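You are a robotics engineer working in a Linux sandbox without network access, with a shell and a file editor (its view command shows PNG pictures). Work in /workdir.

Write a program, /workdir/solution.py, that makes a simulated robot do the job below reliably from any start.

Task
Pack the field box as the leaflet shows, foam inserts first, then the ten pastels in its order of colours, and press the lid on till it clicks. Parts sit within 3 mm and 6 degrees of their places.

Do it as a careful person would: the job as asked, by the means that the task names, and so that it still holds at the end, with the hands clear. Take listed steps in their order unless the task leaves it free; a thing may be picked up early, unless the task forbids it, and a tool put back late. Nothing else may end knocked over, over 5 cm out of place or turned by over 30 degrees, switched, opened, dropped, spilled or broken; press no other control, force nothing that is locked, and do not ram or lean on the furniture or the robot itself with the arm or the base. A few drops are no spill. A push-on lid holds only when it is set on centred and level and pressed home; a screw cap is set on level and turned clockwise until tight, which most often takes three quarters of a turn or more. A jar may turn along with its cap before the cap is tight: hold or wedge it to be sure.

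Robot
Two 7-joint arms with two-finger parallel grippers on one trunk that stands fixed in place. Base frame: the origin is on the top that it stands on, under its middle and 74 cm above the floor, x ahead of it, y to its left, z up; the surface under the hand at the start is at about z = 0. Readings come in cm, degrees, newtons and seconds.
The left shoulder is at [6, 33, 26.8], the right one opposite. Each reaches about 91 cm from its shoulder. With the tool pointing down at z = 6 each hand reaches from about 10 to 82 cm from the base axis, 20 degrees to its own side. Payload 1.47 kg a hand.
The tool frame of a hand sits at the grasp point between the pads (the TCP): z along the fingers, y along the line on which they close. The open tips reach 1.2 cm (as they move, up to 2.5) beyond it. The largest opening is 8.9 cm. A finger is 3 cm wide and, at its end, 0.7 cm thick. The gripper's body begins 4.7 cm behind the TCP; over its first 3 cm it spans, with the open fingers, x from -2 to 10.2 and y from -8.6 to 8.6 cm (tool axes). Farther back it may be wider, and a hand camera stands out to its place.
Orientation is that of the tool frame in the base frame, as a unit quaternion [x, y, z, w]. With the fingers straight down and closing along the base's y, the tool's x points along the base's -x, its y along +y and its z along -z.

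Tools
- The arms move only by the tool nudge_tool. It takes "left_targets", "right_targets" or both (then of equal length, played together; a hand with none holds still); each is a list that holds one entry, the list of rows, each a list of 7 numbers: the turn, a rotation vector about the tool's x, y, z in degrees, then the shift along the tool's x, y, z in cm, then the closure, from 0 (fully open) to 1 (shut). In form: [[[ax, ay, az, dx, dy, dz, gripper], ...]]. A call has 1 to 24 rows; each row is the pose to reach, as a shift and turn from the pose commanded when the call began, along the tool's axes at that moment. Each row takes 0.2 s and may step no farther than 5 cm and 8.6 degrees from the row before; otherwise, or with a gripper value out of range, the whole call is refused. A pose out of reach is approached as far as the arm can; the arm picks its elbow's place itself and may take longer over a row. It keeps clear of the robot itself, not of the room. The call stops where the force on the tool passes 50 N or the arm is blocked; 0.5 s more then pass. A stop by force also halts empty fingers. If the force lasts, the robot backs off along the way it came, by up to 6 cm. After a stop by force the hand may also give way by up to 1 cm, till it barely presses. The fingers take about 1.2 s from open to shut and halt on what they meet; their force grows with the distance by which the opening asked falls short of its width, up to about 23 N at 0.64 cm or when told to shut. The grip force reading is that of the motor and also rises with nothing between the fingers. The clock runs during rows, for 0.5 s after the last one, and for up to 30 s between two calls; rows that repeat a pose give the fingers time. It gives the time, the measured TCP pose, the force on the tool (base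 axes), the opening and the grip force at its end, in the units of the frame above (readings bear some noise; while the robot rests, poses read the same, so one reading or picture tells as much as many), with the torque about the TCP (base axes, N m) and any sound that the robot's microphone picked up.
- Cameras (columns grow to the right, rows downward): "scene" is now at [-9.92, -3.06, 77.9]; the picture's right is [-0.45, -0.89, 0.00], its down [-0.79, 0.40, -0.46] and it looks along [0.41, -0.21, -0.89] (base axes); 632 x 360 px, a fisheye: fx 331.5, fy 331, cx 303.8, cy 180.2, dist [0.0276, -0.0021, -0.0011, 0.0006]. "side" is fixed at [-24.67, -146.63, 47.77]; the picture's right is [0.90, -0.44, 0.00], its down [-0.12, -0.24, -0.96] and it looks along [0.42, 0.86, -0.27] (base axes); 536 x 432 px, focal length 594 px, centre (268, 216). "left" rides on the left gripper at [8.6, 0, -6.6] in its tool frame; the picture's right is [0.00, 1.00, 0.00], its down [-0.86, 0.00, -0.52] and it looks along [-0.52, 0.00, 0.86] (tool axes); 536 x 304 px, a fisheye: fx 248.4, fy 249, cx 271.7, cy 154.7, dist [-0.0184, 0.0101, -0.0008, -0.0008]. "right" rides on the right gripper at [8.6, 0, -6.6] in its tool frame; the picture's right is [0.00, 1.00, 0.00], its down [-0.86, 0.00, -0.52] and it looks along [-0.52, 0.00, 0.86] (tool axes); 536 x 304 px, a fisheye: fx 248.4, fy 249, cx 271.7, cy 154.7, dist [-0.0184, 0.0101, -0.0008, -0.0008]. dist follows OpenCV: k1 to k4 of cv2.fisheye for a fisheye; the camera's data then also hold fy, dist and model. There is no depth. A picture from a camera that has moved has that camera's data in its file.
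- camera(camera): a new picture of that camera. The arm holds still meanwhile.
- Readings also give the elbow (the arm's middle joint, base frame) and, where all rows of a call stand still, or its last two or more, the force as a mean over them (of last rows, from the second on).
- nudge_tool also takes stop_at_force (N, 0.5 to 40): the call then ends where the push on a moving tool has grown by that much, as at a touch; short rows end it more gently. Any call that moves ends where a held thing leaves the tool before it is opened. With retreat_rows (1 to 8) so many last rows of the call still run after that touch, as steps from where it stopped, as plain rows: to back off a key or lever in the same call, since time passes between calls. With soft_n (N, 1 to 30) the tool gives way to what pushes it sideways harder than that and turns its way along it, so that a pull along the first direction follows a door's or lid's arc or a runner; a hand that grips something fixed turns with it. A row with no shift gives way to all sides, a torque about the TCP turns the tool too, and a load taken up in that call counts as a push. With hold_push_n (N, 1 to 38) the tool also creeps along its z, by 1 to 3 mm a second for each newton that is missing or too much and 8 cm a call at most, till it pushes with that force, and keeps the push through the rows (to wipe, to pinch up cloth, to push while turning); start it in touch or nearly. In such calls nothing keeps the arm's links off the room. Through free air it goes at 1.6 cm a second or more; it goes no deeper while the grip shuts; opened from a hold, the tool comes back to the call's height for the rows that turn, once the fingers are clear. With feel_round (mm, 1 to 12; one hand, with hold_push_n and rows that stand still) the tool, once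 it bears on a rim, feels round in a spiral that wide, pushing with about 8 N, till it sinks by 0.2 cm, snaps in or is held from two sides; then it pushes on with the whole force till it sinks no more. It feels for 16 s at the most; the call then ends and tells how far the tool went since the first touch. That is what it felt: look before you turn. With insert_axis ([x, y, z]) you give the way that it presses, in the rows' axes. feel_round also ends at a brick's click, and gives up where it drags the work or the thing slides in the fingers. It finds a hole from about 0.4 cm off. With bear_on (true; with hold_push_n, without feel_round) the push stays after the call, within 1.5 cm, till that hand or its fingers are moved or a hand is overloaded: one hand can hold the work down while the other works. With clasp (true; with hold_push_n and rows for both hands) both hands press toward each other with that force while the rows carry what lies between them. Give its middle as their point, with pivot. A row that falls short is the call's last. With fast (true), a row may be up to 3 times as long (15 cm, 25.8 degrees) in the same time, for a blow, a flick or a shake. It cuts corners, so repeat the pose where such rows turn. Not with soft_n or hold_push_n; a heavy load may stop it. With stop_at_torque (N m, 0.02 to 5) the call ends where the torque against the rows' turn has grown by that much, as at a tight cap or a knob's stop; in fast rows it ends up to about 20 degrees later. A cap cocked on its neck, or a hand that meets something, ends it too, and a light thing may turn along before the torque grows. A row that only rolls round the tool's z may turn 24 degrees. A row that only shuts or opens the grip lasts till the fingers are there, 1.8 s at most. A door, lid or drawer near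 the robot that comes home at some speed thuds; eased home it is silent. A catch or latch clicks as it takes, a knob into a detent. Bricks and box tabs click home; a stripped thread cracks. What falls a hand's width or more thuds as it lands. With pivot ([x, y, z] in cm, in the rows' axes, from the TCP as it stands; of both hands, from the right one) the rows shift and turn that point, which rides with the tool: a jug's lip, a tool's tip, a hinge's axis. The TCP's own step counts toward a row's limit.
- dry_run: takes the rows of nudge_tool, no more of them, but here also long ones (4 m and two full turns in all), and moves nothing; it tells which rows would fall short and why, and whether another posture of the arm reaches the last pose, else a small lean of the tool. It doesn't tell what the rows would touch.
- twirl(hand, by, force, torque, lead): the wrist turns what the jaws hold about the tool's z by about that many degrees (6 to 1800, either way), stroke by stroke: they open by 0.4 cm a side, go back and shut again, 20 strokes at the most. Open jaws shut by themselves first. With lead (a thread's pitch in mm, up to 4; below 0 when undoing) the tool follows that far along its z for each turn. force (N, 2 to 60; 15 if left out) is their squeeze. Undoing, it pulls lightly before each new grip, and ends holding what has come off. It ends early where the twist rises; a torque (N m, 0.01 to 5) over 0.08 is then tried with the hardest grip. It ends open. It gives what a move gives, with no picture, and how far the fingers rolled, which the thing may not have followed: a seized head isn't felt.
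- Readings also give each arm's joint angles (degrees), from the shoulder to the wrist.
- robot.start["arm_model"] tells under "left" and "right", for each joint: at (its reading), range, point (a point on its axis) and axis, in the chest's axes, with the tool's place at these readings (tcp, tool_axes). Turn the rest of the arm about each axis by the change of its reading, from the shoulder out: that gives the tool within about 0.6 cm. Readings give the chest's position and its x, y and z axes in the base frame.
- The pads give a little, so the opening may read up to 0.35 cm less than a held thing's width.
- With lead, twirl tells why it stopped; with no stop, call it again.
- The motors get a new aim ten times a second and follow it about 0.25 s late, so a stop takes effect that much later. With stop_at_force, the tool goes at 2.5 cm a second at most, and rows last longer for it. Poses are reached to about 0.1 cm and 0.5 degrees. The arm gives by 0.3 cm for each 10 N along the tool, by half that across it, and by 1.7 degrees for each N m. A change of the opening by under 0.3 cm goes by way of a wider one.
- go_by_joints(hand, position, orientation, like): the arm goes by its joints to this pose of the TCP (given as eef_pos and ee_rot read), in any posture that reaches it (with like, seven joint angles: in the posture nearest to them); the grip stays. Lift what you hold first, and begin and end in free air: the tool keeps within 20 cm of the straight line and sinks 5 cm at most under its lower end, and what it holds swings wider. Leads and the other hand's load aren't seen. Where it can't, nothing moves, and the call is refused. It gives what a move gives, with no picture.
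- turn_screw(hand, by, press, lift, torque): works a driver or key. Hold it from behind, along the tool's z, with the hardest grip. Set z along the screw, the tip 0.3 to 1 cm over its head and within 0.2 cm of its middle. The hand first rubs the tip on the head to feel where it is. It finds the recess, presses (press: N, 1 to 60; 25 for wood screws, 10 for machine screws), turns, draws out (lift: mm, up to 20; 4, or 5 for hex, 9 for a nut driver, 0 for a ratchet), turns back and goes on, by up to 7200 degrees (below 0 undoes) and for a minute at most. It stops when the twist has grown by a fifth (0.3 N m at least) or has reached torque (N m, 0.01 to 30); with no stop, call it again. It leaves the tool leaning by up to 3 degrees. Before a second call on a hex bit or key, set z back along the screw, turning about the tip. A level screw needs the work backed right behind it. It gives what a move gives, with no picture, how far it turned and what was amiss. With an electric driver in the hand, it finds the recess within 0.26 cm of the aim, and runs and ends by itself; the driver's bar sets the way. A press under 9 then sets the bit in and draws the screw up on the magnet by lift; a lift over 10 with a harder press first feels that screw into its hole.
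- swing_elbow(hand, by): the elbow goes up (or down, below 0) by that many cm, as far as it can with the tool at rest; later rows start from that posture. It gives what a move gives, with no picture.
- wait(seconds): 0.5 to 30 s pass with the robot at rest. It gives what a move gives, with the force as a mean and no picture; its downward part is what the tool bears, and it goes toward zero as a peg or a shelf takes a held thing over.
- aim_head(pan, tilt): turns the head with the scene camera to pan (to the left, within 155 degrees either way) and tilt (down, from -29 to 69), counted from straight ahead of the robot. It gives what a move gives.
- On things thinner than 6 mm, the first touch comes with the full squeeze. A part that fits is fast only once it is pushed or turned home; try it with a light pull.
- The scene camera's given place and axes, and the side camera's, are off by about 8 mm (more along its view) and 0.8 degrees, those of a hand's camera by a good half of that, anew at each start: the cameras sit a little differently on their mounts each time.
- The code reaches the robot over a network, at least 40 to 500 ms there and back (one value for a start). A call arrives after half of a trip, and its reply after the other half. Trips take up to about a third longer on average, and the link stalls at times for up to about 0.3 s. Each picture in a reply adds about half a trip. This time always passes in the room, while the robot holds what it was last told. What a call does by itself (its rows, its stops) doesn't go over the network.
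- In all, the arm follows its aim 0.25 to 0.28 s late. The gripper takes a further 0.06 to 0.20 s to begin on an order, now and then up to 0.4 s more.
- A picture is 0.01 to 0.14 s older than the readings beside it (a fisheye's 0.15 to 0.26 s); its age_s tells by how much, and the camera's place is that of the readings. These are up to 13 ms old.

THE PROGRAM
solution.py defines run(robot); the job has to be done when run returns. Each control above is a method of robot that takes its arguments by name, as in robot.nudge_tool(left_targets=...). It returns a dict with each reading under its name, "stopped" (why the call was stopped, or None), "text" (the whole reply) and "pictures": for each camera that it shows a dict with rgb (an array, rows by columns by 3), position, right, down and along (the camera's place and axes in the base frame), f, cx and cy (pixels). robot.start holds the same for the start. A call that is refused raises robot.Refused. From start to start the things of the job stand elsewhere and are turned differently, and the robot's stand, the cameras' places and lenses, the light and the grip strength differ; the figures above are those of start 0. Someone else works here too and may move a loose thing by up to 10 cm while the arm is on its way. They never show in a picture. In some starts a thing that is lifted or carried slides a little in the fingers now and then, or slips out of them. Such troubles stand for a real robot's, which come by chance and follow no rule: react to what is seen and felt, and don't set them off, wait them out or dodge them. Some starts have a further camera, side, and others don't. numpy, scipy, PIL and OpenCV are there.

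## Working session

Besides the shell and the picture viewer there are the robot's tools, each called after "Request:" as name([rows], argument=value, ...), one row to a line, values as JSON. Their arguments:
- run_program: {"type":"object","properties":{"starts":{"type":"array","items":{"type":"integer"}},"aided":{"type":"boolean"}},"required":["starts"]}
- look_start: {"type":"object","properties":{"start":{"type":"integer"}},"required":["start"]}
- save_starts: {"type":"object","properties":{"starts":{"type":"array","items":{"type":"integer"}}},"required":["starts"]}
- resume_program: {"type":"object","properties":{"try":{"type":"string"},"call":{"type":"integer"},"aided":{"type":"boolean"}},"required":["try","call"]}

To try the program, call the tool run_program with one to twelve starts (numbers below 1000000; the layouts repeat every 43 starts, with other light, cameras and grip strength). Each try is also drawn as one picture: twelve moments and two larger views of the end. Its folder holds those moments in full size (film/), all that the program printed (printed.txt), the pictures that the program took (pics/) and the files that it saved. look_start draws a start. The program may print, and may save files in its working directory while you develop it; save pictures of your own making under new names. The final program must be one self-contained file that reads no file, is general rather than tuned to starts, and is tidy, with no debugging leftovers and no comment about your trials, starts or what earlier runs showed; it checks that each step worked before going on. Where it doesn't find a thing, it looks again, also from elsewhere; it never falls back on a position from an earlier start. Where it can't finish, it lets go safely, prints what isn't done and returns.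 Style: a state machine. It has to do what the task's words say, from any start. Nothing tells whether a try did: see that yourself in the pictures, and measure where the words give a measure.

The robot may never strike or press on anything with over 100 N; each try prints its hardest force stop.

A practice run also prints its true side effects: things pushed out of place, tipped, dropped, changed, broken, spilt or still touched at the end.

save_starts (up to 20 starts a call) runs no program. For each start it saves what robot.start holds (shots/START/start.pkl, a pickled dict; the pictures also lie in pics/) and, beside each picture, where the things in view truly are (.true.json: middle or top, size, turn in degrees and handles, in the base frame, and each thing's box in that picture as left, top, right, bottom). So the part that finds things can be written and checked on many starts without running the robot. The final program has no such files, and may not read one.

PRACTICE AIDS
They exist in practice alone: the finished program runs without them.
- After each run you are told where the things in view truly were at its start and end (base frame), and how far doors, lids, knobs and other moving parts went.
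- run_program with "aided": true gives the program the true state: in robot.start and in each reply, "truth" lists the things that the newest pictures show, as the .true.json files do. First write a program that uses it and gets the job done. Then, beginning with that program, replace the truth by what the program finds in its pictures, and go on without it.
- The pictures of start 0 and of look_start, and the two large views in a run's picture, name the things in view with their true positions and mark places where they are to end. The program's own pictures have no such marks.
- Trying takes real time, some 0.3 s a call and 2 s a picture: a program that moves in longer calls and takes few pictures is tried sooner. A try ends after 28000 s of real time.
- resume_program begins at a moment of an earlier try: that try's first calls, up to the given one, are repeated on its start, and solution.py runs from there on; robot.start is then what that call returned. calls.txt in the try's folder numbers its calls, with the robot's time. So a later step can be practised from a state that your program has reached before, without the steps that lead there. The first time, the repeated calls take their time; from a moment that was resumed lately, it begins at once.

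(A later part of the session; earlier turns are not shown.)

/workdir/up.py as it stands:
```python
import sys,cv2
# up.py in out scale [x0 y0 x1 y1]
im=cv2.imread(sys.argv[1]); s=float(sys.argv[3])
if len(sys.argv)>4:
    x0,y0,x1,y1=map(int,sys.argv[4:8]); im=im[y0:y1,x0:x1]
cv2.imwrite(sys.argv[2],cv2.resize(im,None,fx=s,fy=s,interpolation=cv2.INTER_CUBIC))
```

```bash
cd /workdir; cat > plan.py <<'E'
import json,pickle,cv2,numpy as np
COL=dict(green=(0,160,0),teal=(160,160,0),blue=(200,50,0),purple=(160,0,120),white=(255,255,255),pink=(200,160,255),red=(0,0,220),orange=(0,130,255),yellow=(0,230,230),brown=(20,60,110))
def things(s):
    out=[]
    for c in ('scene','right','left','side'):
        try: j=json.load(open(f'shots/{s}/pics/000_{c}.true.json'))
        except: continue
        for t in j['things']:
            if not any(o['name']==t['name'] and o['centre']==t['centre'] for o in out): out.append(t)
    return out
if __name__=='__main__':
  tiles=[]
  S=3.2
  for s in range(44):
    im=np.full((300,400,3),(170,200,215),np.uint8)
    P=lambda x,y:(int((38-y)*S),int((85-x)*S))
    T=things(s)
    order=lambda t:0 if 'board' in t['name'] else 2 if 'pastel' in t['name'] else 1
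    for t in sorted(T,key=order):
        a=np.radians(t['yaw']);u=np.array([np.cos(a),np.sin(a)]);v=np.array([-u[1],u[0]])
        c=np.array(t['centre'][:2]);q=[c+i*u*t['size'][0]/2+j*v*t['size'][1]/2 for i,j in((1,1),(1,-1),(-1,-1),(-1,1))]
        n=t['name']
        col=COL.get(n.split()[0],{'foam':(30,30,30),'acrylic':(220,200,150),'field':(80,160,220),'packing':(140,140,140),'leaflet':(240,240,240)}.get(n.split()[0]))
        cv2.fillPoly(im,[np.array([P(*p) for p in q])],col)
        if t['tilt']>1: cv2.putText(im,str(t['tilt']),P(*c),0,0.4,(255,0,255),1)
    for p in((6,33),(6,-33),(0,0)): cv2.circle(im,P(*p),20,(0,0,0),1)
    cv2.putText(im,f'{s} n={len(T)}',(5,20),0,0.6,(0,0,0),2)
    cv2.rectangle(im,(0,0),(399,299),(0,0,0))
    tiles.append(im)
  for k in range(3):
    tt=tiles[k*16:k*16+16]; tt+= [tiles[0]*0]*(16-len(tt))
    cv2.imwrite(f'v/plan{k}.png',np.vstack([np.hstack(tt[i*4:i*4+4]) for i in range(4)]))
E
python3 plan.py
```

```text
(no output)
```

View /workdir/v/plan0.png

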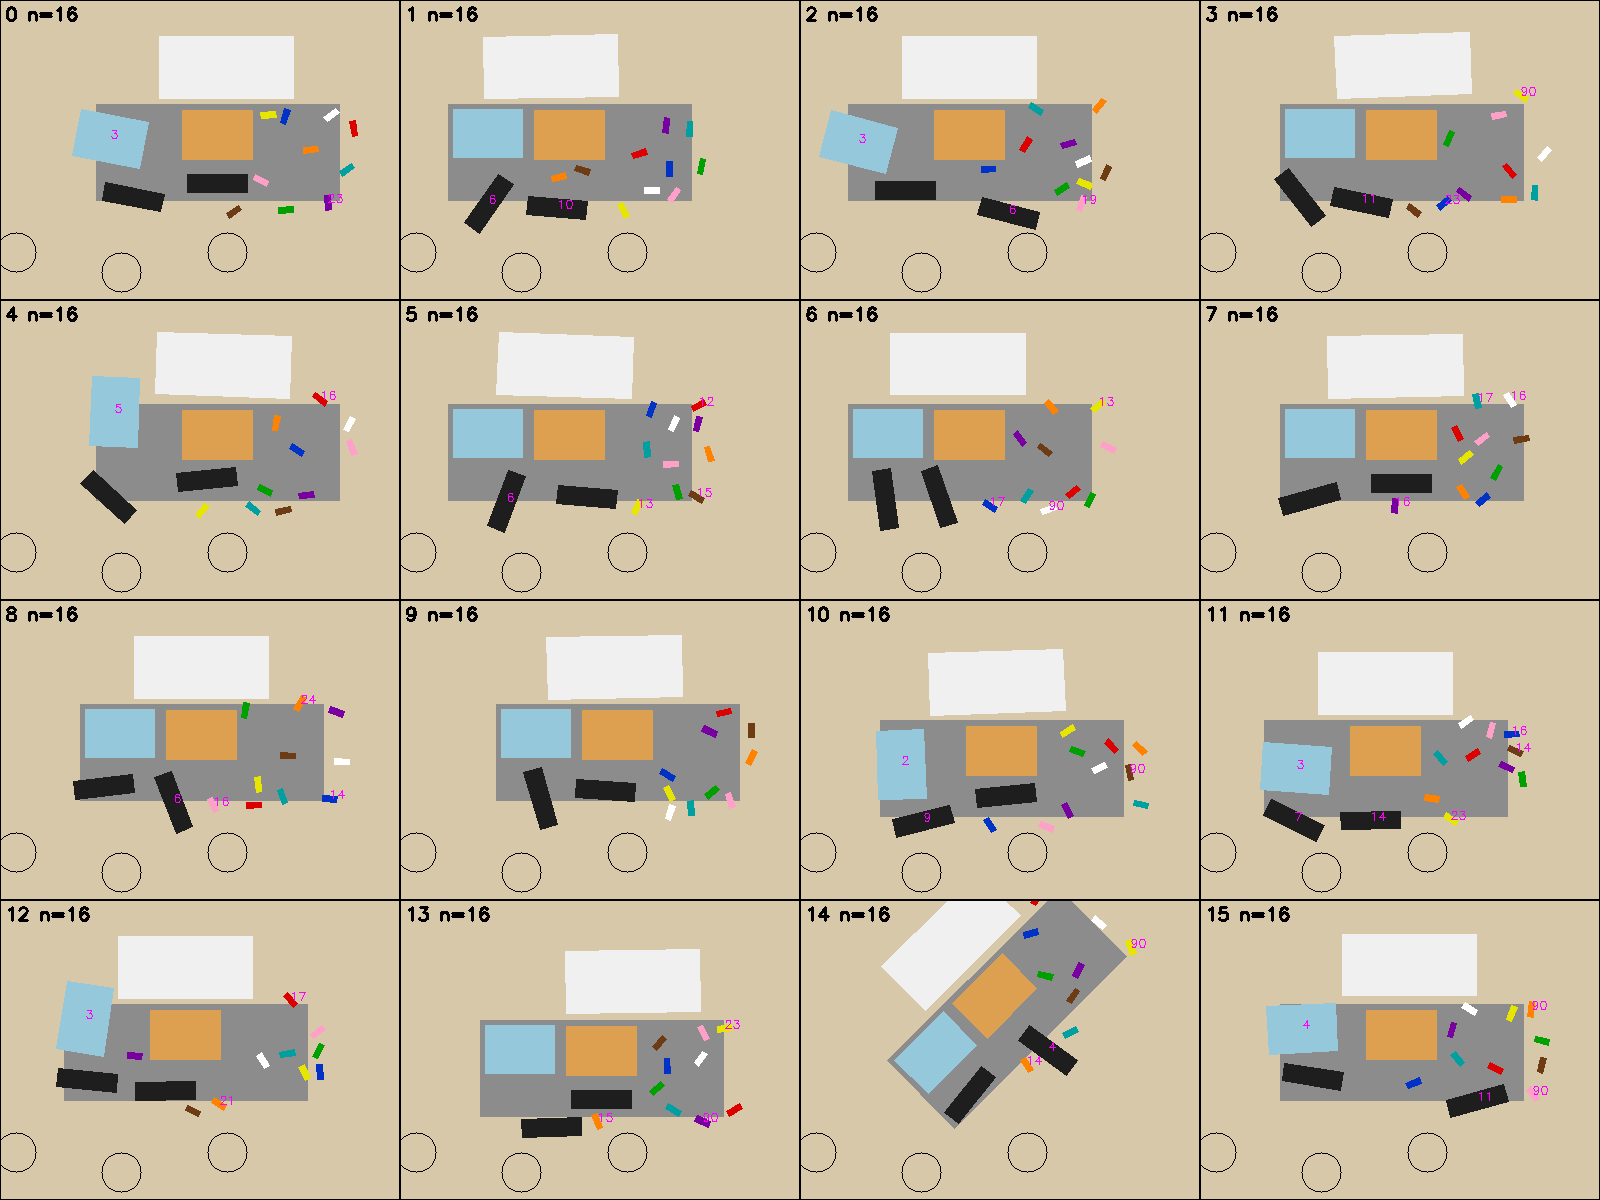

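View /workdir/v/plan1.png

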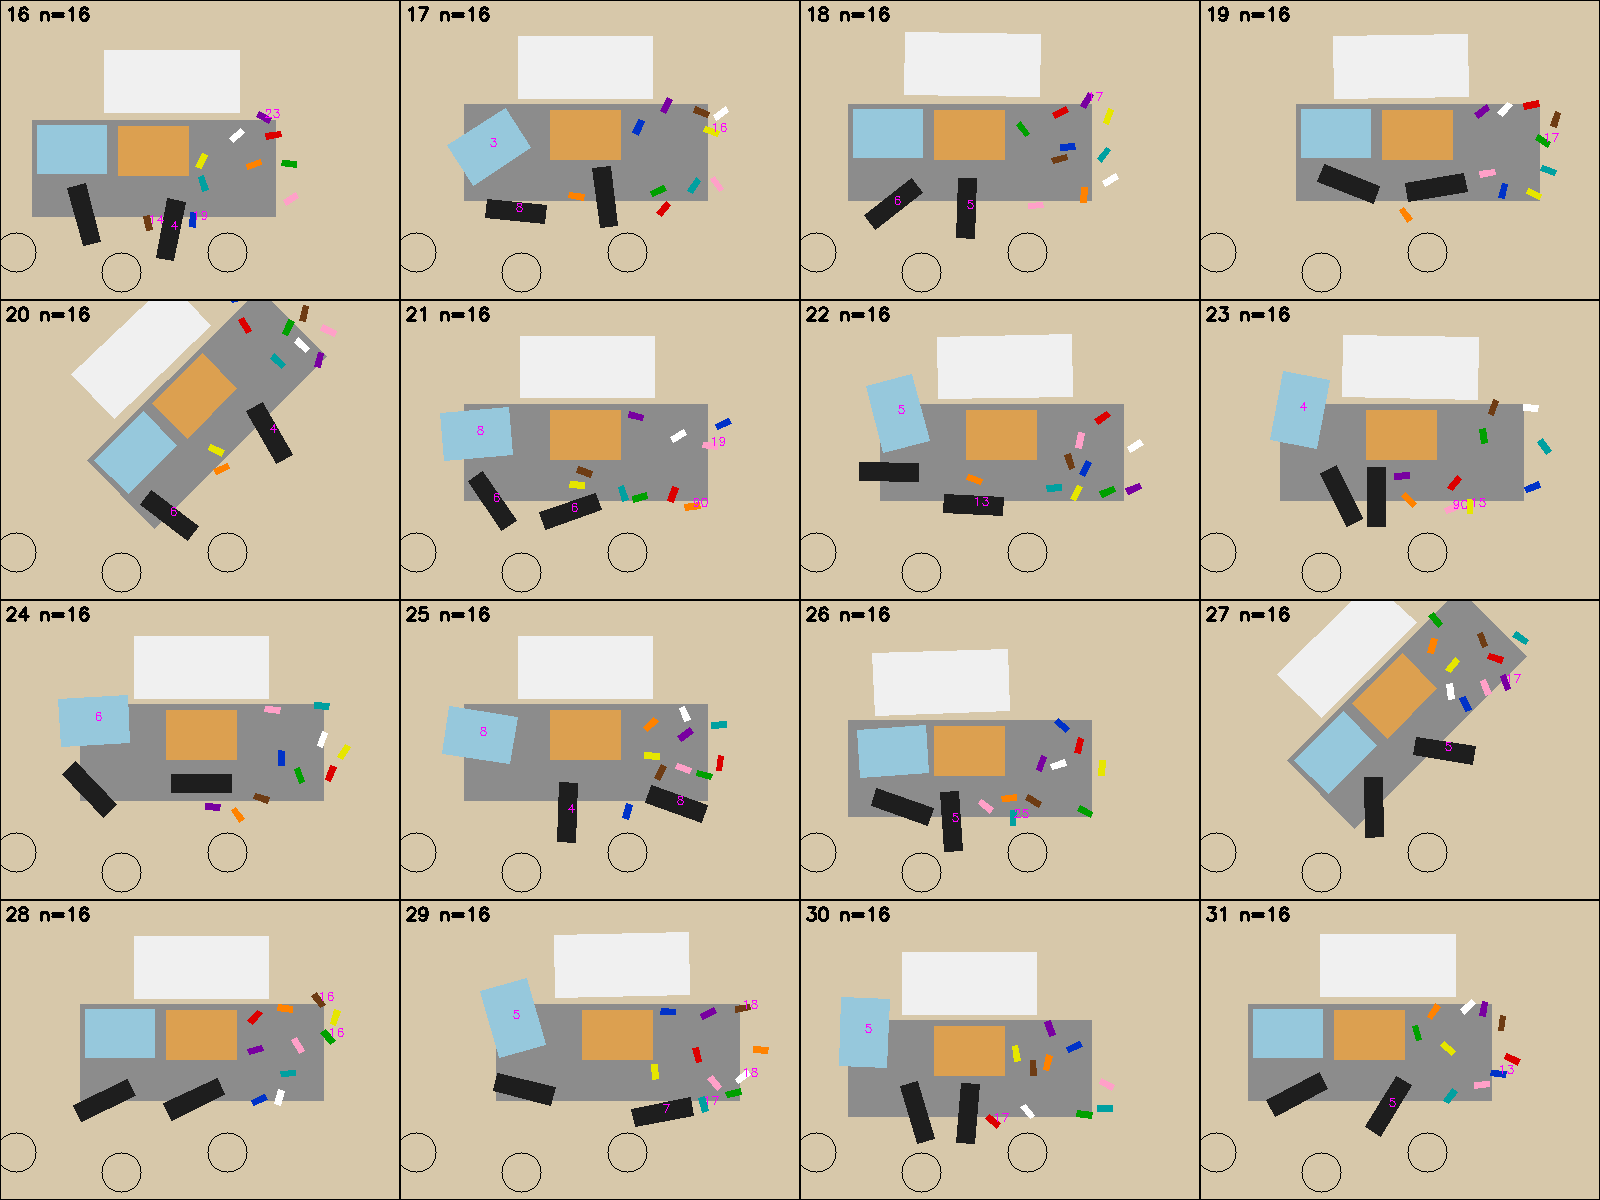

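View /workdir/v/plan2.png

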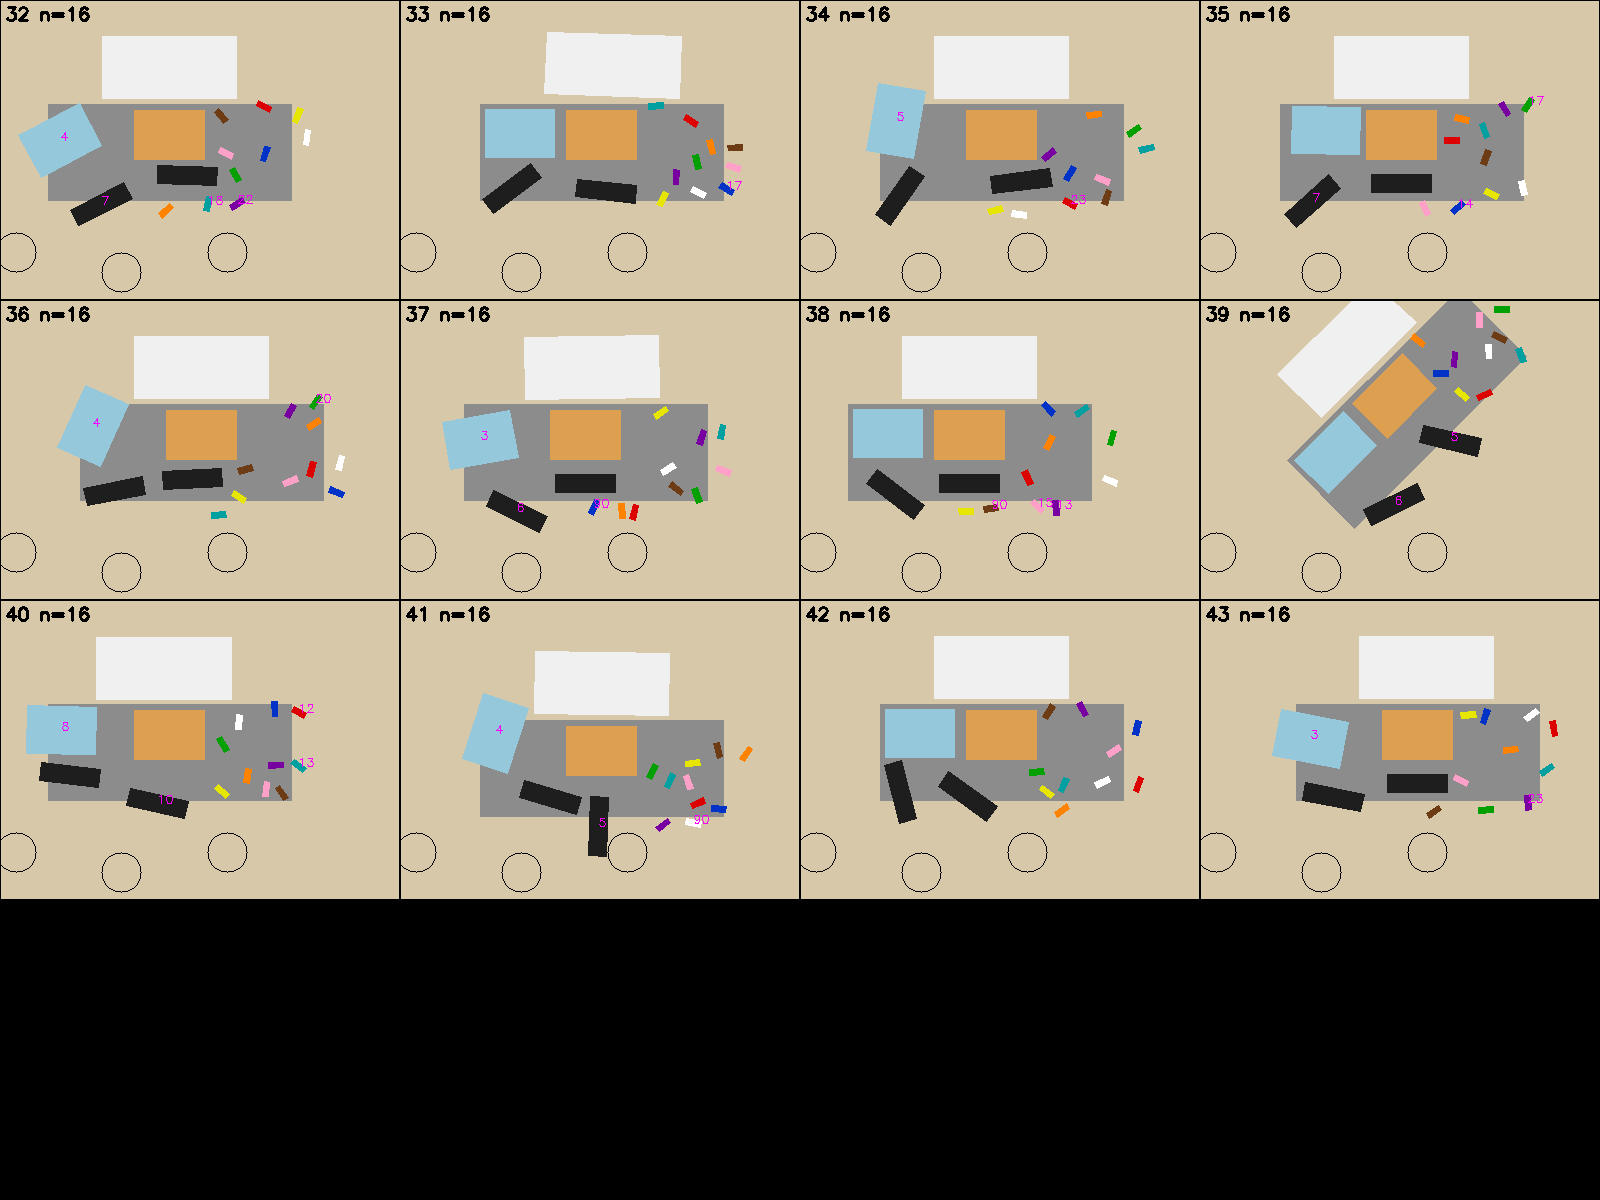

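```bash
cd /workdir; cat > mont.py <<'E'
import json,cv2,numpy as np,sys
tiles=[]
for s in range(24):
    im=cv2.imread(f'shots/{s}/pics/000_side.png')
    j=json.load(open(f'shots/{s}/pics/000_side.true.json'))
    t=[t for t in j['things'] if t['name']=='leaflet']
    if t and 'box' in t[0]:
        b=[max(0,x) for x in t[0]['box']]
        im=im[b[1]:b[3],b[0]:b[2]]
    im=cv2.resize(im,(260,260),interpolation=cv2.INTER_CUBIC)
    cv2.putText(im,str(s),(5,20),0,0.7,(0,0,255),2)
    tiles.append(im)
cv2.imwrite('v/a.png',np.vstack([np.hstack(tiles[i*6:i*6+6]) for i in range(4)]))
tiles=[]
for s in range(1,17):
    im=cv2.imread(f'shots/{s}/pics/000_scene.png')
    im=cv2.resize(im,(474,270),interpolation=cv2.INTER_AREA)
    cv2.putText(im,str(s),(5,20),0,0.7,(0,0,255),2)
    tiles.append(im)
cv2.imwrite('v/b.png',np.vstack([np.hstack(tiles[i*4:i*4+4]) for i in range(4)]))
E
python3 mont.py
```

```text
(no output)
```

View /workdir/v/a.png

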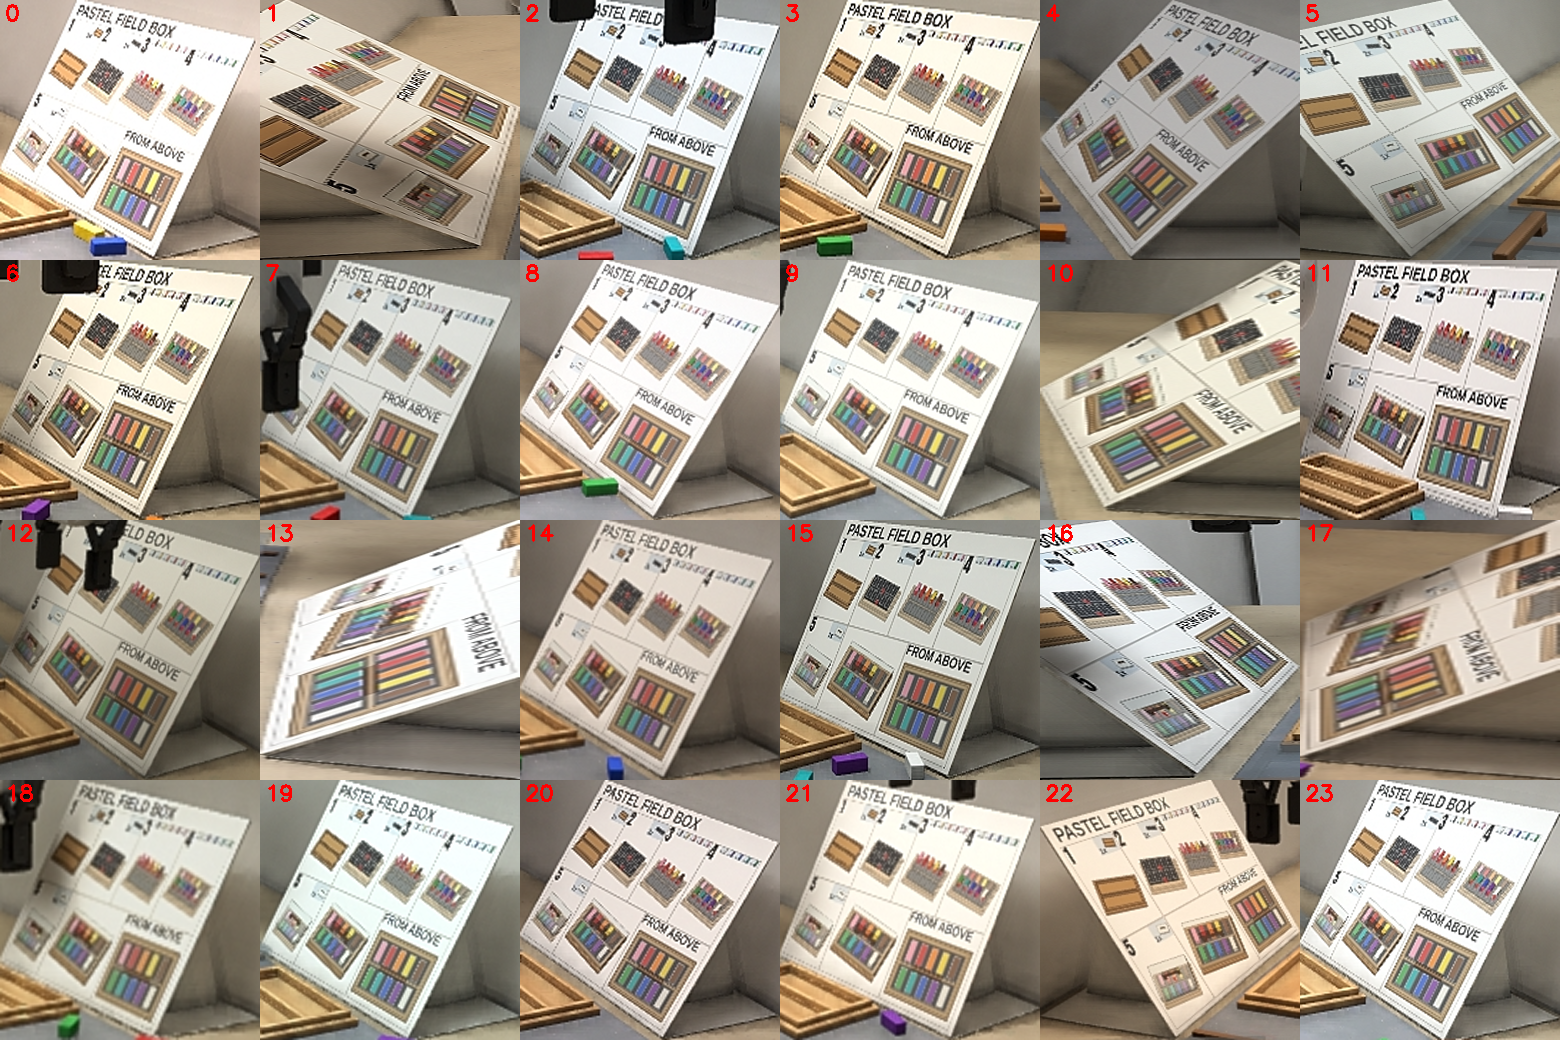

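View /workdir/v/b.png

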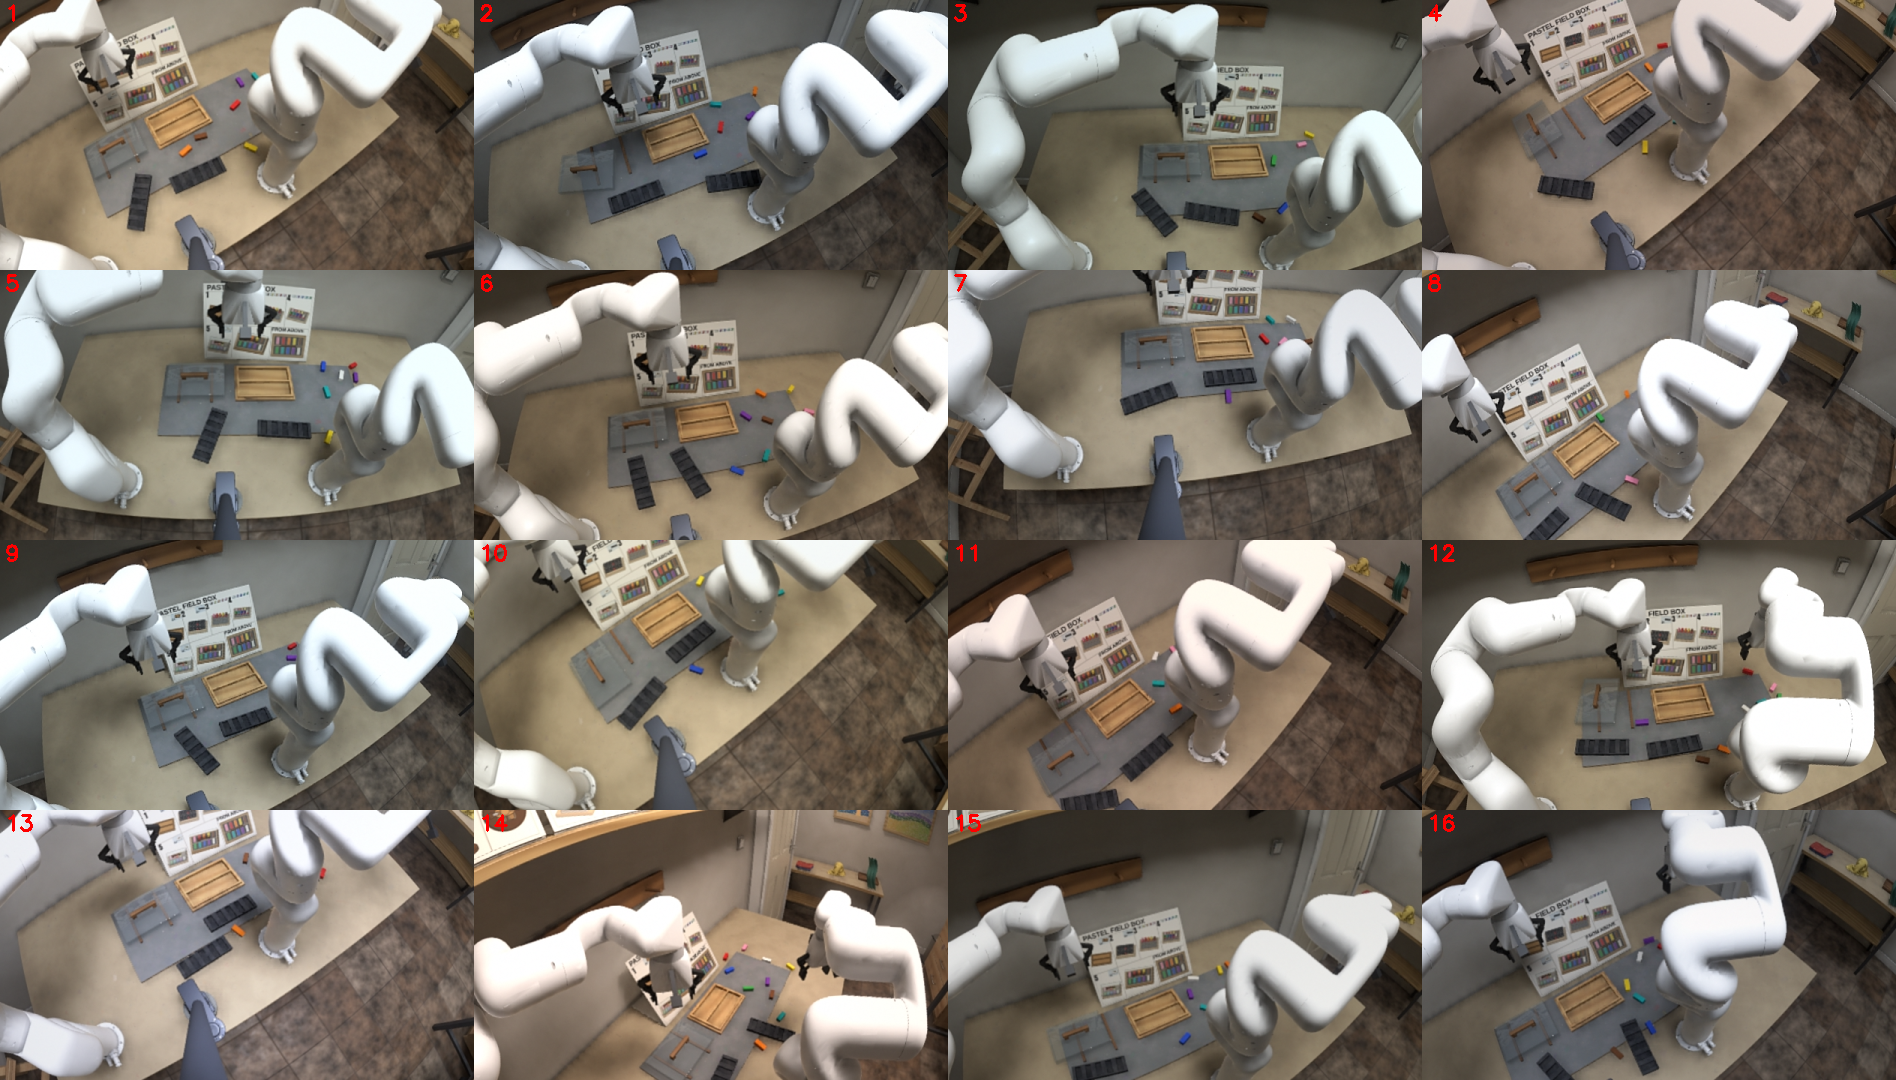

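```bash
cd /workdir; ls runs runs/*/ ; python3 up.py runs/002_start1/pics/000_left.png v/a.png 2; python3 - <<'E'
import pickle,numpy as np
for s in range(0,46,3):
    d=pickle.load(open(f'shots/{s}/start.pkl','rb'))
    from scipy.spatial.transform import Rotation as R
    for h in('left','right'):
        p=d['pictures'][h];Rm=R.from_quat(d[h+'_ee_rot']).as_matrix()
        print(s,h,np.round(Rm.T@(p['position']-d[h+'_eef_pos']),2),np.round(Rm.T@p['along'],3),np.round(Rm.T@p['right'],3),p['f'],p['fy'],p['cx'],p['cy'],p['dist'],p['rgb'].shape,d[h+'_joint angles'])
    p=d['pictures']['scene'];print('  scene',p['position'],p['f'],p['rgb'].shape, d['chest position'])
E
```

```text
runs:
002_start1

runs/002_start1/:
pics
0 left [ 8.68  0.13 -6.54] [-0.518  0.     0.855] [-0.     1.    -0.001] 248.4 249.0 271.7 154.7 [-0.0184  0.0101 -0.0008 -0.0008] (304, 536, 3) [38.8, 13.4, 4.0, 96.9, -1.0, 69.7, -137.0]
0 right [ 8.76  0.08 -6.65] [-0.518  0.     0.855] [ 0.  1. -0.] 248.4 249.0 271.7 154.7 [-0.0184  0.0101 -0.0008 -0.0008] (304, 536, 3) [-87.3, -15.3, -1.3, 119.3, -0.4, 76.0, 91.5]
  scene [-9.92 -3.06 77.9 ] 331.5 (360, 632, 3) [0.0, 0.0, 26.78]
3 left [ 8.53 -0.02 -6.52] [-0.517  0.001  0.856] [-0.     1.    -0.001] 248.4 249.0 271.7 154.7 [-0.0184  0.0101 -0.0008 -0.0008] (304, 536, 3) [45.2, 6.0, 5.2, 92.0, -0.5, 82.0, -129.6]
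3 right [ 8.47  0.08 -6.68] [-0.517  0.001  0.856] [ 0.     1.    -0.001] 248.4 249.0 271.7 154.7 [-0.0184  0.0101 -0.0008 -0.0008] (304, 536, 3) [-87.7, -15.1, -1.0, 122.3, -0.3, 72.8, 91.4]
  scene [-7.68 -0.24 79.54] 331.5 (360, 632, 3) [0.0, -0.01, 26.79]
6 left [ 8.76  0.   -6.55] [-0.517  0.002  0.856] [ 0.002  1.    -0.001] 248.4 249.0 271.7 154.7 [-0.0184  0.0101 -0.0008 -0.0008] (304, 536, 3) [43.2, 2.8, 5.1, 98.7, -0.3, 78.5, -131.7]
6 right [ 8.77 -0.09 -6.69] [-0.517  0.001  0.856] [ 0.002  1.    -0.   ] 248.4 249.0 271.7 154.7 [-0.0184  0.0101 -0.0008 -0.0008] (304, 536, 3) [-68.4, -15.3, -1.6, 119.7, -0.4, 75.5, 110.2]
  scene [-8.   -1.69 79.33] 331.5 (360, 632, 3) [-0.0, 0.01, 26.8]
9 left [ 8.63  0.12 -6.54] [-0.517 -0.     0.856] [-0.  1. -0.] 248.4 249.0 271.7 154.7 [-0.0184  0.0101 -0.0008 -0.0008] (304, 536, 3) [43.4, 2.9, 4.9, 100.1, -0.2, 77.0, -131.6]
9 right [ 8.74  0.12 -6.69] [-0.517  0.001  0.856] [ 0.001  1.    -0.001] 248.4 249.0 271.7 154.7 [-0.0184  0.0101 -0.0008 -0.0008] (304, 536, 3) [-79.5, -15.4, -8.0, 116.6, -2.2, 78.7, 93.2]
  scene [-8.52 -3.53 79.44] 331.5 (360, 632, 3) [-0.01, -0.0, 26.79]
12 left [ 8.72 -0.05 -6.54] [-0.516 -0.001  0.856] [-0.001  1.     0.   ] 248.4 249.0 271.7 154.7 [-0.0184  0.0101 -0.0008 -0.0008] (304, 536, 3) [35.9, 14.6, 7.7, 98.7, -2.1, 66.8, -135.9]
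12 right [ 8.7  -0.11 -6.7 ] [-0.516 -0.     0.856] [-0.  1.  0.] 248.4 249.0 271.7 154.7 [-0.0184  0.0101 -0.0008 -0.0008] (304, 536, 3) [-58.2, -32.8, 34.9, 131.9, 18.6, 76.7, 147.8]
  scene [-7.64 -1.11 79.69] 331.5 (360, 632, 3) [0.01, -0.02, 26.79]
15 left [ 8.54  0.01 -6.52] [-0.516  0.001  0.856] [ 0.001  1.    -0.001] 248.4 249.0 271.7 154.7 [-0.0184  0.0101 -0.0008 -0.0008] (304, 536, 3) [20.1, 20.7, 20.3, 83.8, -7.2, 76.8, -139.2]
15 right [ 8.54  0.1  -6.67] [-0.516  0.001  0.856] [ 0.001  1.    -0.001] 248.4 249.0 271.7 154.7 [-0.0184  0.0101 -0.0008 -0.0008] (304, 536, 3) [-88.6, -15.3, -0.2, 118.4, 0.0, 76.9, 91.2]
  scene [-7.82 -4.47 81.18] 331.5 (360, 632, 3) [0.0, -0.0, 26.81]
18 left [ 8.61  0.09 -6.54] [-0.517  0.001  0.856] [ 0.001  1.    -0.   ] 248.4 249.0 271.7 154.7 [-0.0184  0.0101 -0.0008 -0.0008] (304, 536, 3) [19.8, 22.1, 20.7, 85.4, -8.0, 73.9, -138.6]
18 right [ 8.7   0.12 -6.64] [-0.517  0.     0.856] [ 0.  1. -0.] 248.4 249.0 271.7 154.7 [-0.0184  0.0101 -0.0008 -0.0008] (304, 536, 3) [-82.4, -15.2, -5.5, 114.1, -1.5, 81.1, 92.5]
  scene [-10.2   -1.42  77.25] 331.5 (360, 632, 3) [-0.01, -0.02, 26.8]
21 left [ 8.56  0.   -6.56] [-0.518 -0.001  0.856] [0.    1.    0.001] 248.4 249.0 271.7 154.7 [-0.0184  0.0101 -0.0008 -0.0008] (304, 536, 3) [25.4, 9.7, 16.3, 86.7, -2.7, 83.9, -138.2]
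21 right [ 8.51  0.11 -6.64] [-0.518 -0.001  0.855] [0.    1.    0.001] 248.4 249.0 271.7 154.7 [-0.0184  0.0101 -0.0008 -0.0008] (304, 536, 3) [-50.2, -21.6, 11.1, 116.6, 4.1, 84.7, 139.7]
  scene [-8.9  -3.19 78.87] 331.5 (360, 632, 3) [-0.02, 0.0, 26.8]
24 left [ 8.65  0.12 -6.54] [-0.517  0.001  0.856] [ 0.001  1.    -0.001] 248.4 249.0 271.7 154.7 [-0.0184  0.0101 -0.0008 -0.0008] (304, 536, 3) [39.6, 14.8, 4.3, 93.8, -1.2, 71.4, -135.9]
24 right [ 8.72  0.09 -6.69] [-0.517  0.001  0.856] [ 0.001  1.    -0.001] 248.4 249.0 271.7 154.7 [-0.0184  0.0101 -0.0008 -0.0008] (304, 536, 3) [-79.4, -15.0, -8.0, 111.1, -2.1, 83.8, 93.1]
  scene [-7.56 -2.72 80.36] 331.5 (360, 632, 3) [-0.0, 0.01, 26.81]
27 left [ 8.58  0.08 -6.57] [-0.517 -0.001  0.856] [0.    1.    0.002] 248.4 249.0 271.7 154.7 [-0.0184  0.0101 -0.0008 -0.0008] (304, 536, 3) [35.0, 15.7, 9.7, 97.3, -2.8, 67.2, -134.6]
27 right [ 8.64  0.12 -6.69] [-0.517 -0.001  0.856] [0.001 1.    0.002] 248.4 249.0 271.7 154.7 [-0.0184  0.0101 -0.0008 -0.0008] (304, 536, 3) [-55.8, -48.9, 27.0, 146.0, 20.3, 80.3, 139.1]
  scene [-7.39 -0.68 79.99] 331.5 (360, 632, 3) [-0.0, -0.01, 26.79]
30 left [ 8.75  0.06 -6.58] [-0.517  0.     0.856] [0.001 1.    0.001] 248.4 249.0 271.7 154.7 [-0.0184  0.0101 -0.0008 -0.0008] (304, 536, 3) [45.3, 6.2, 5.2, 99.7, -0.6, 74.1, -129.4]
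30 right [ 8.74  0.01 -6.67] [-0.517  0.     0.856] [0.001 1.    0.   ] 248.4 249.0 271.7 154.7 [-0.0184  0.0101 -0.0008 -0.0008] (304, 536, 3) [-71.1, -15.3, -0.5, 115.9, -0.1, 79.3, 108.5]
  scene [-9.15 -2.39 78.31] 331.5 (360, 632, 3) [-0.01, 0.0, 26.81]
33 left [ 8.76  0.02 -6.57] [-0.52  -0.001  0.854] [0.001 1.    0.001] 248.4 249.0 271.7 154.7 [-0.0184  0.0101 -0.0008 -0.0008] (304, 536, 3) [32.1, 15.8, 12.8, 97.4, -3.7, 67.2, -134.1]
33 right [ 8.76 -0.11 -6.65] [-0.52  -0.001  0.854] [0.    1.    0.002] 248.4 249.0 271.7 154.7 [-0.0184  0.0101 -0.0008 -0.0008] (304, 536, 3) [-79.5, -15.5, -8.1, 118.5, -2.2, 76.8, 93.2]
  scene [-8.25 -2.84 79.45] 331.5 (360, 632, 3) [-0.01, 0.0, 26.81]
36 left [ 8.6  -0.13 -6.56] [-0.518 -0.002  0.856] [0.    1.    0.002] 248.4 249.0 271.7 154.7 [-0.0184  0.0101 -0.0008 -0.0008] (304, 536, 3) [25.4, 9.6, 16.2, 86.7, -2.7, 84.0, -138.4]
36 right [ 8.51 -0.08 -6.67] [-0.518 -0.002  0.856] [0.    1.    0.002] 248.4 249.0 271.7 154.7 [-0.0184  0.0101 -0.0008 -0.0008] (304, 536, 3) [-86.6, -15.0, -1.9, 112.6, -0.5, 82.4, 91.6]
  scene [-11.79  -4.23  77.24] 331.5 (360, 632, 3) [-0.01, 0.0, 26.81]
39 left [ 8.66  0.1  -6.54] [-0.518 -0.     0.855] [-0.  1.  0.] 248.4 249.0 271.7 154.7 [-0.0184  0.0101 -0.0008 -0.0008] (304, 536, 3) [42.7, 4.4, 6.7, 97.0, -0.5, 78.7, -130.5]
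39 right [ 8.74  0.11 -6.66] [-0.518 -0.001  0.855] [-0.001  1.     0.   ] 248.4 249.0 271.7 154.7 [-0.0184  0.0101 -0.0008 -0.0008] (304, 536, 3) [-66.1, -18.8, 41.7, 125.2, 13.2, 69.6, 149.3]
  scene [-7.4  -3.76 81.34] 331.5 (360, 632, 3) [-0.01, -0.01, 26.8]
42 left [ 8.67 -0.09 -6.57] [-0.518 -0.001  0.855] [-0.001  1.     0.001] 248.4 249.0 271.7 154.7 [-0.0184  0.0101 -0.0008 -0.0008] (304, 536, 3) [26.7, 8.9, 14.2, 87.9, -2.2, 83.4, -139.0]
42 right [ 8.58 -0.12 -6.67] [-0.518 -0.001  0.856] [-0.001  1.     0.   ] 248.4 249.0 271.7 154.7 [-0.0184  0.0101 -0.0008 -0.0008] (304, 536, 3) [-85.4, -15.2, -3.0, 115.3, -0.8, 79.9, 91.9]
  scene [-11.01  -3.27  77.24] 331.5 (360, 632, 3) [-0.02, -0.01, 26.81]
45 left [ 8.64  0.09 -6.57] [-0.518 -0.     0.856] [-0.  1.  0.] 248.4 249.0 271.7 154.7 [-0.0184  0.0101 -0.0008 -0.0008] (304, 536, 3) [37.3, 17.1, 8.2, 95.3, -2.6, 67.8, -133.9]
45 right [ 8.73  0.14 -6.68] [-0.517 -0.001  0.856] [-0.001  1.     0.   ] 248.4 249.0 271.7 154.7 [-0.0184  0.0101 -0.0008 -0.0008] (304, 536, 3) [-87.3, -15.0, -0.9, 111.9, -0.2, 83.0, 91.8]
  scene [-9.99 -1.72 77.45] 331.5 (360, 632, 3) [0.01, 0.0, 26.8]
```

View /workdir/v/a.png

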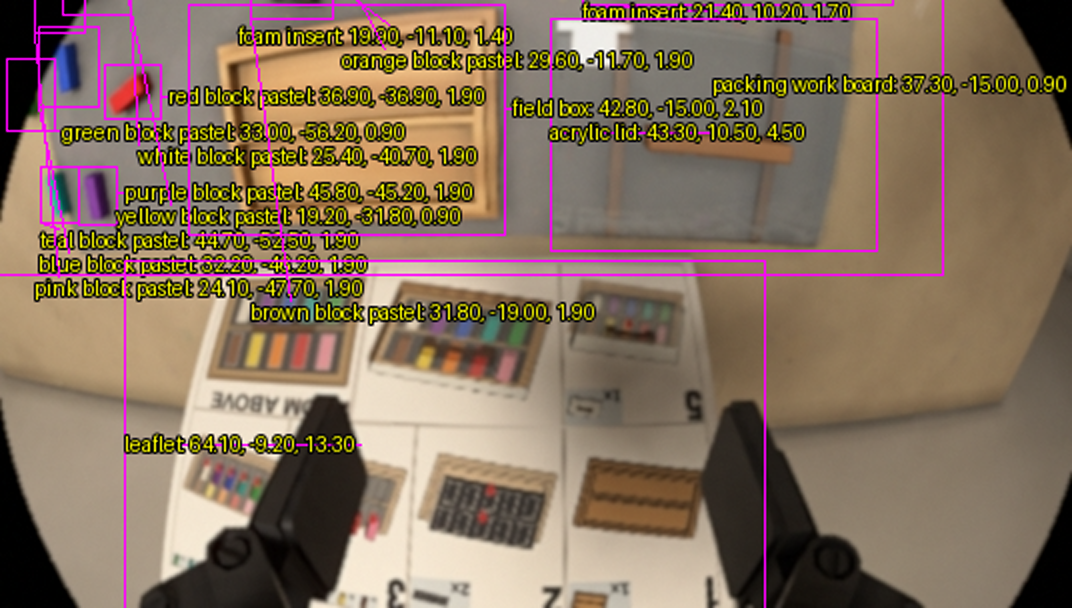

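```bash
cd /workdir; cat > solution.py <<'E'
import numpy as np, pickle
from scipy.spatial.transform import Rotation as Rot

def tool(yaw, pitch=0.0):
    return Rot.from_euler('z', yaw, degrees=True) * Rot.from_quat([1,0,0,0]) * Rot.from_euler('y', pitch, degrees=True)

def run(robot):
    log=[]
    def go(h,p,R,like=None):
        try:
            kw={} if like is None else dict(like=like)
            r=robot.go_by_joints(hand=h,position=list(map(float,p)),orientation=R.as_quat().tolist(),**kw)
            print('GO',h,p,r['time_s'],r[h+'_eef_pos'],r[h+'_ee_rot'],r[h+'_joint angles'],r['stopped'])
            return r
        except robot.Refused as e:
            print('REFUSED',p,e)
    def pic(h,tag):
        r=robot.camera(camera=h)
        if not log: print(r.keys()); print(r['text'])
        log.append((tag,r))
    def look(h,c,yaw,dist,pitch,tag):
        R=tool(yaw,pitch)
        p=np.array(c)-R.apply([-0.517,0,0.856])*dist-R.apply([8.6,0,-6.6])
        if go(h,p,R): pic(h,tag)
    r=go('left',[30,35,30],tool(90))
    print(r['text'])
    r=go('right',[30,-45,30],tool(0))
    look('right',[42.8,-30,2],0,45,31,'over')
    look('right',[42.8,-30,2],0,25,31,'box0')
    look('right',[42.8,-30,2],90,25,20,'box90')
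    look('right',[42.8,-30,2],-90,25,20,'box-90')
    look('right',[42.8,-30,2],-160,20,10,'box-160')
    look('right',[42.8,-24,2],0,16,31,'boxend')
    look('right',[27.8,-30,2],0,20,31,'foam')
    look('right',[27.8,-30,2],90,16,0,'foam90')
    look('right',[27.8,-30,2],0,14,0,'foam0')
    look('right',[41.6,3.4,4],0,26,31,'lid')
    look('right',[41.6,3.4,4],90,22,0,'lid90')
    look('right',[41.6,3.4,4],-90,24,-20,'lid-90')
    go('right',[35,-20,30],tool(0))
    r=robot.nudge_tool(right_targets=[[[0,0,0,0,0,1,0.5],[0,0,0,0,0,2,0.5]]])
    print(r.keys(),r['text'],r['pictures'].keys())
    r=robot.dry_run(right_targets=[[[0,0,0,0,0,1,0.5],[0,0,0,-18,15,27,0.5],[0,0,0,-22,15,27,0.5],[0,0,0,50,15,27,0.5]]])
    print(r)
    go('right',[25,-70,30],tool(-90))
    go('left',[40,-20,25],tool(180,-30)); pic('left','leaf')
    go('left',[50,-32,22],tool(180,-30)); pic('left','leaf2')
    go('left',[50,-38,22],tool(180,-30)); pic('left','leaf3')
    pickle.dump(log,open('log.pkl','wb'))
E
```

```text
(no output)
```

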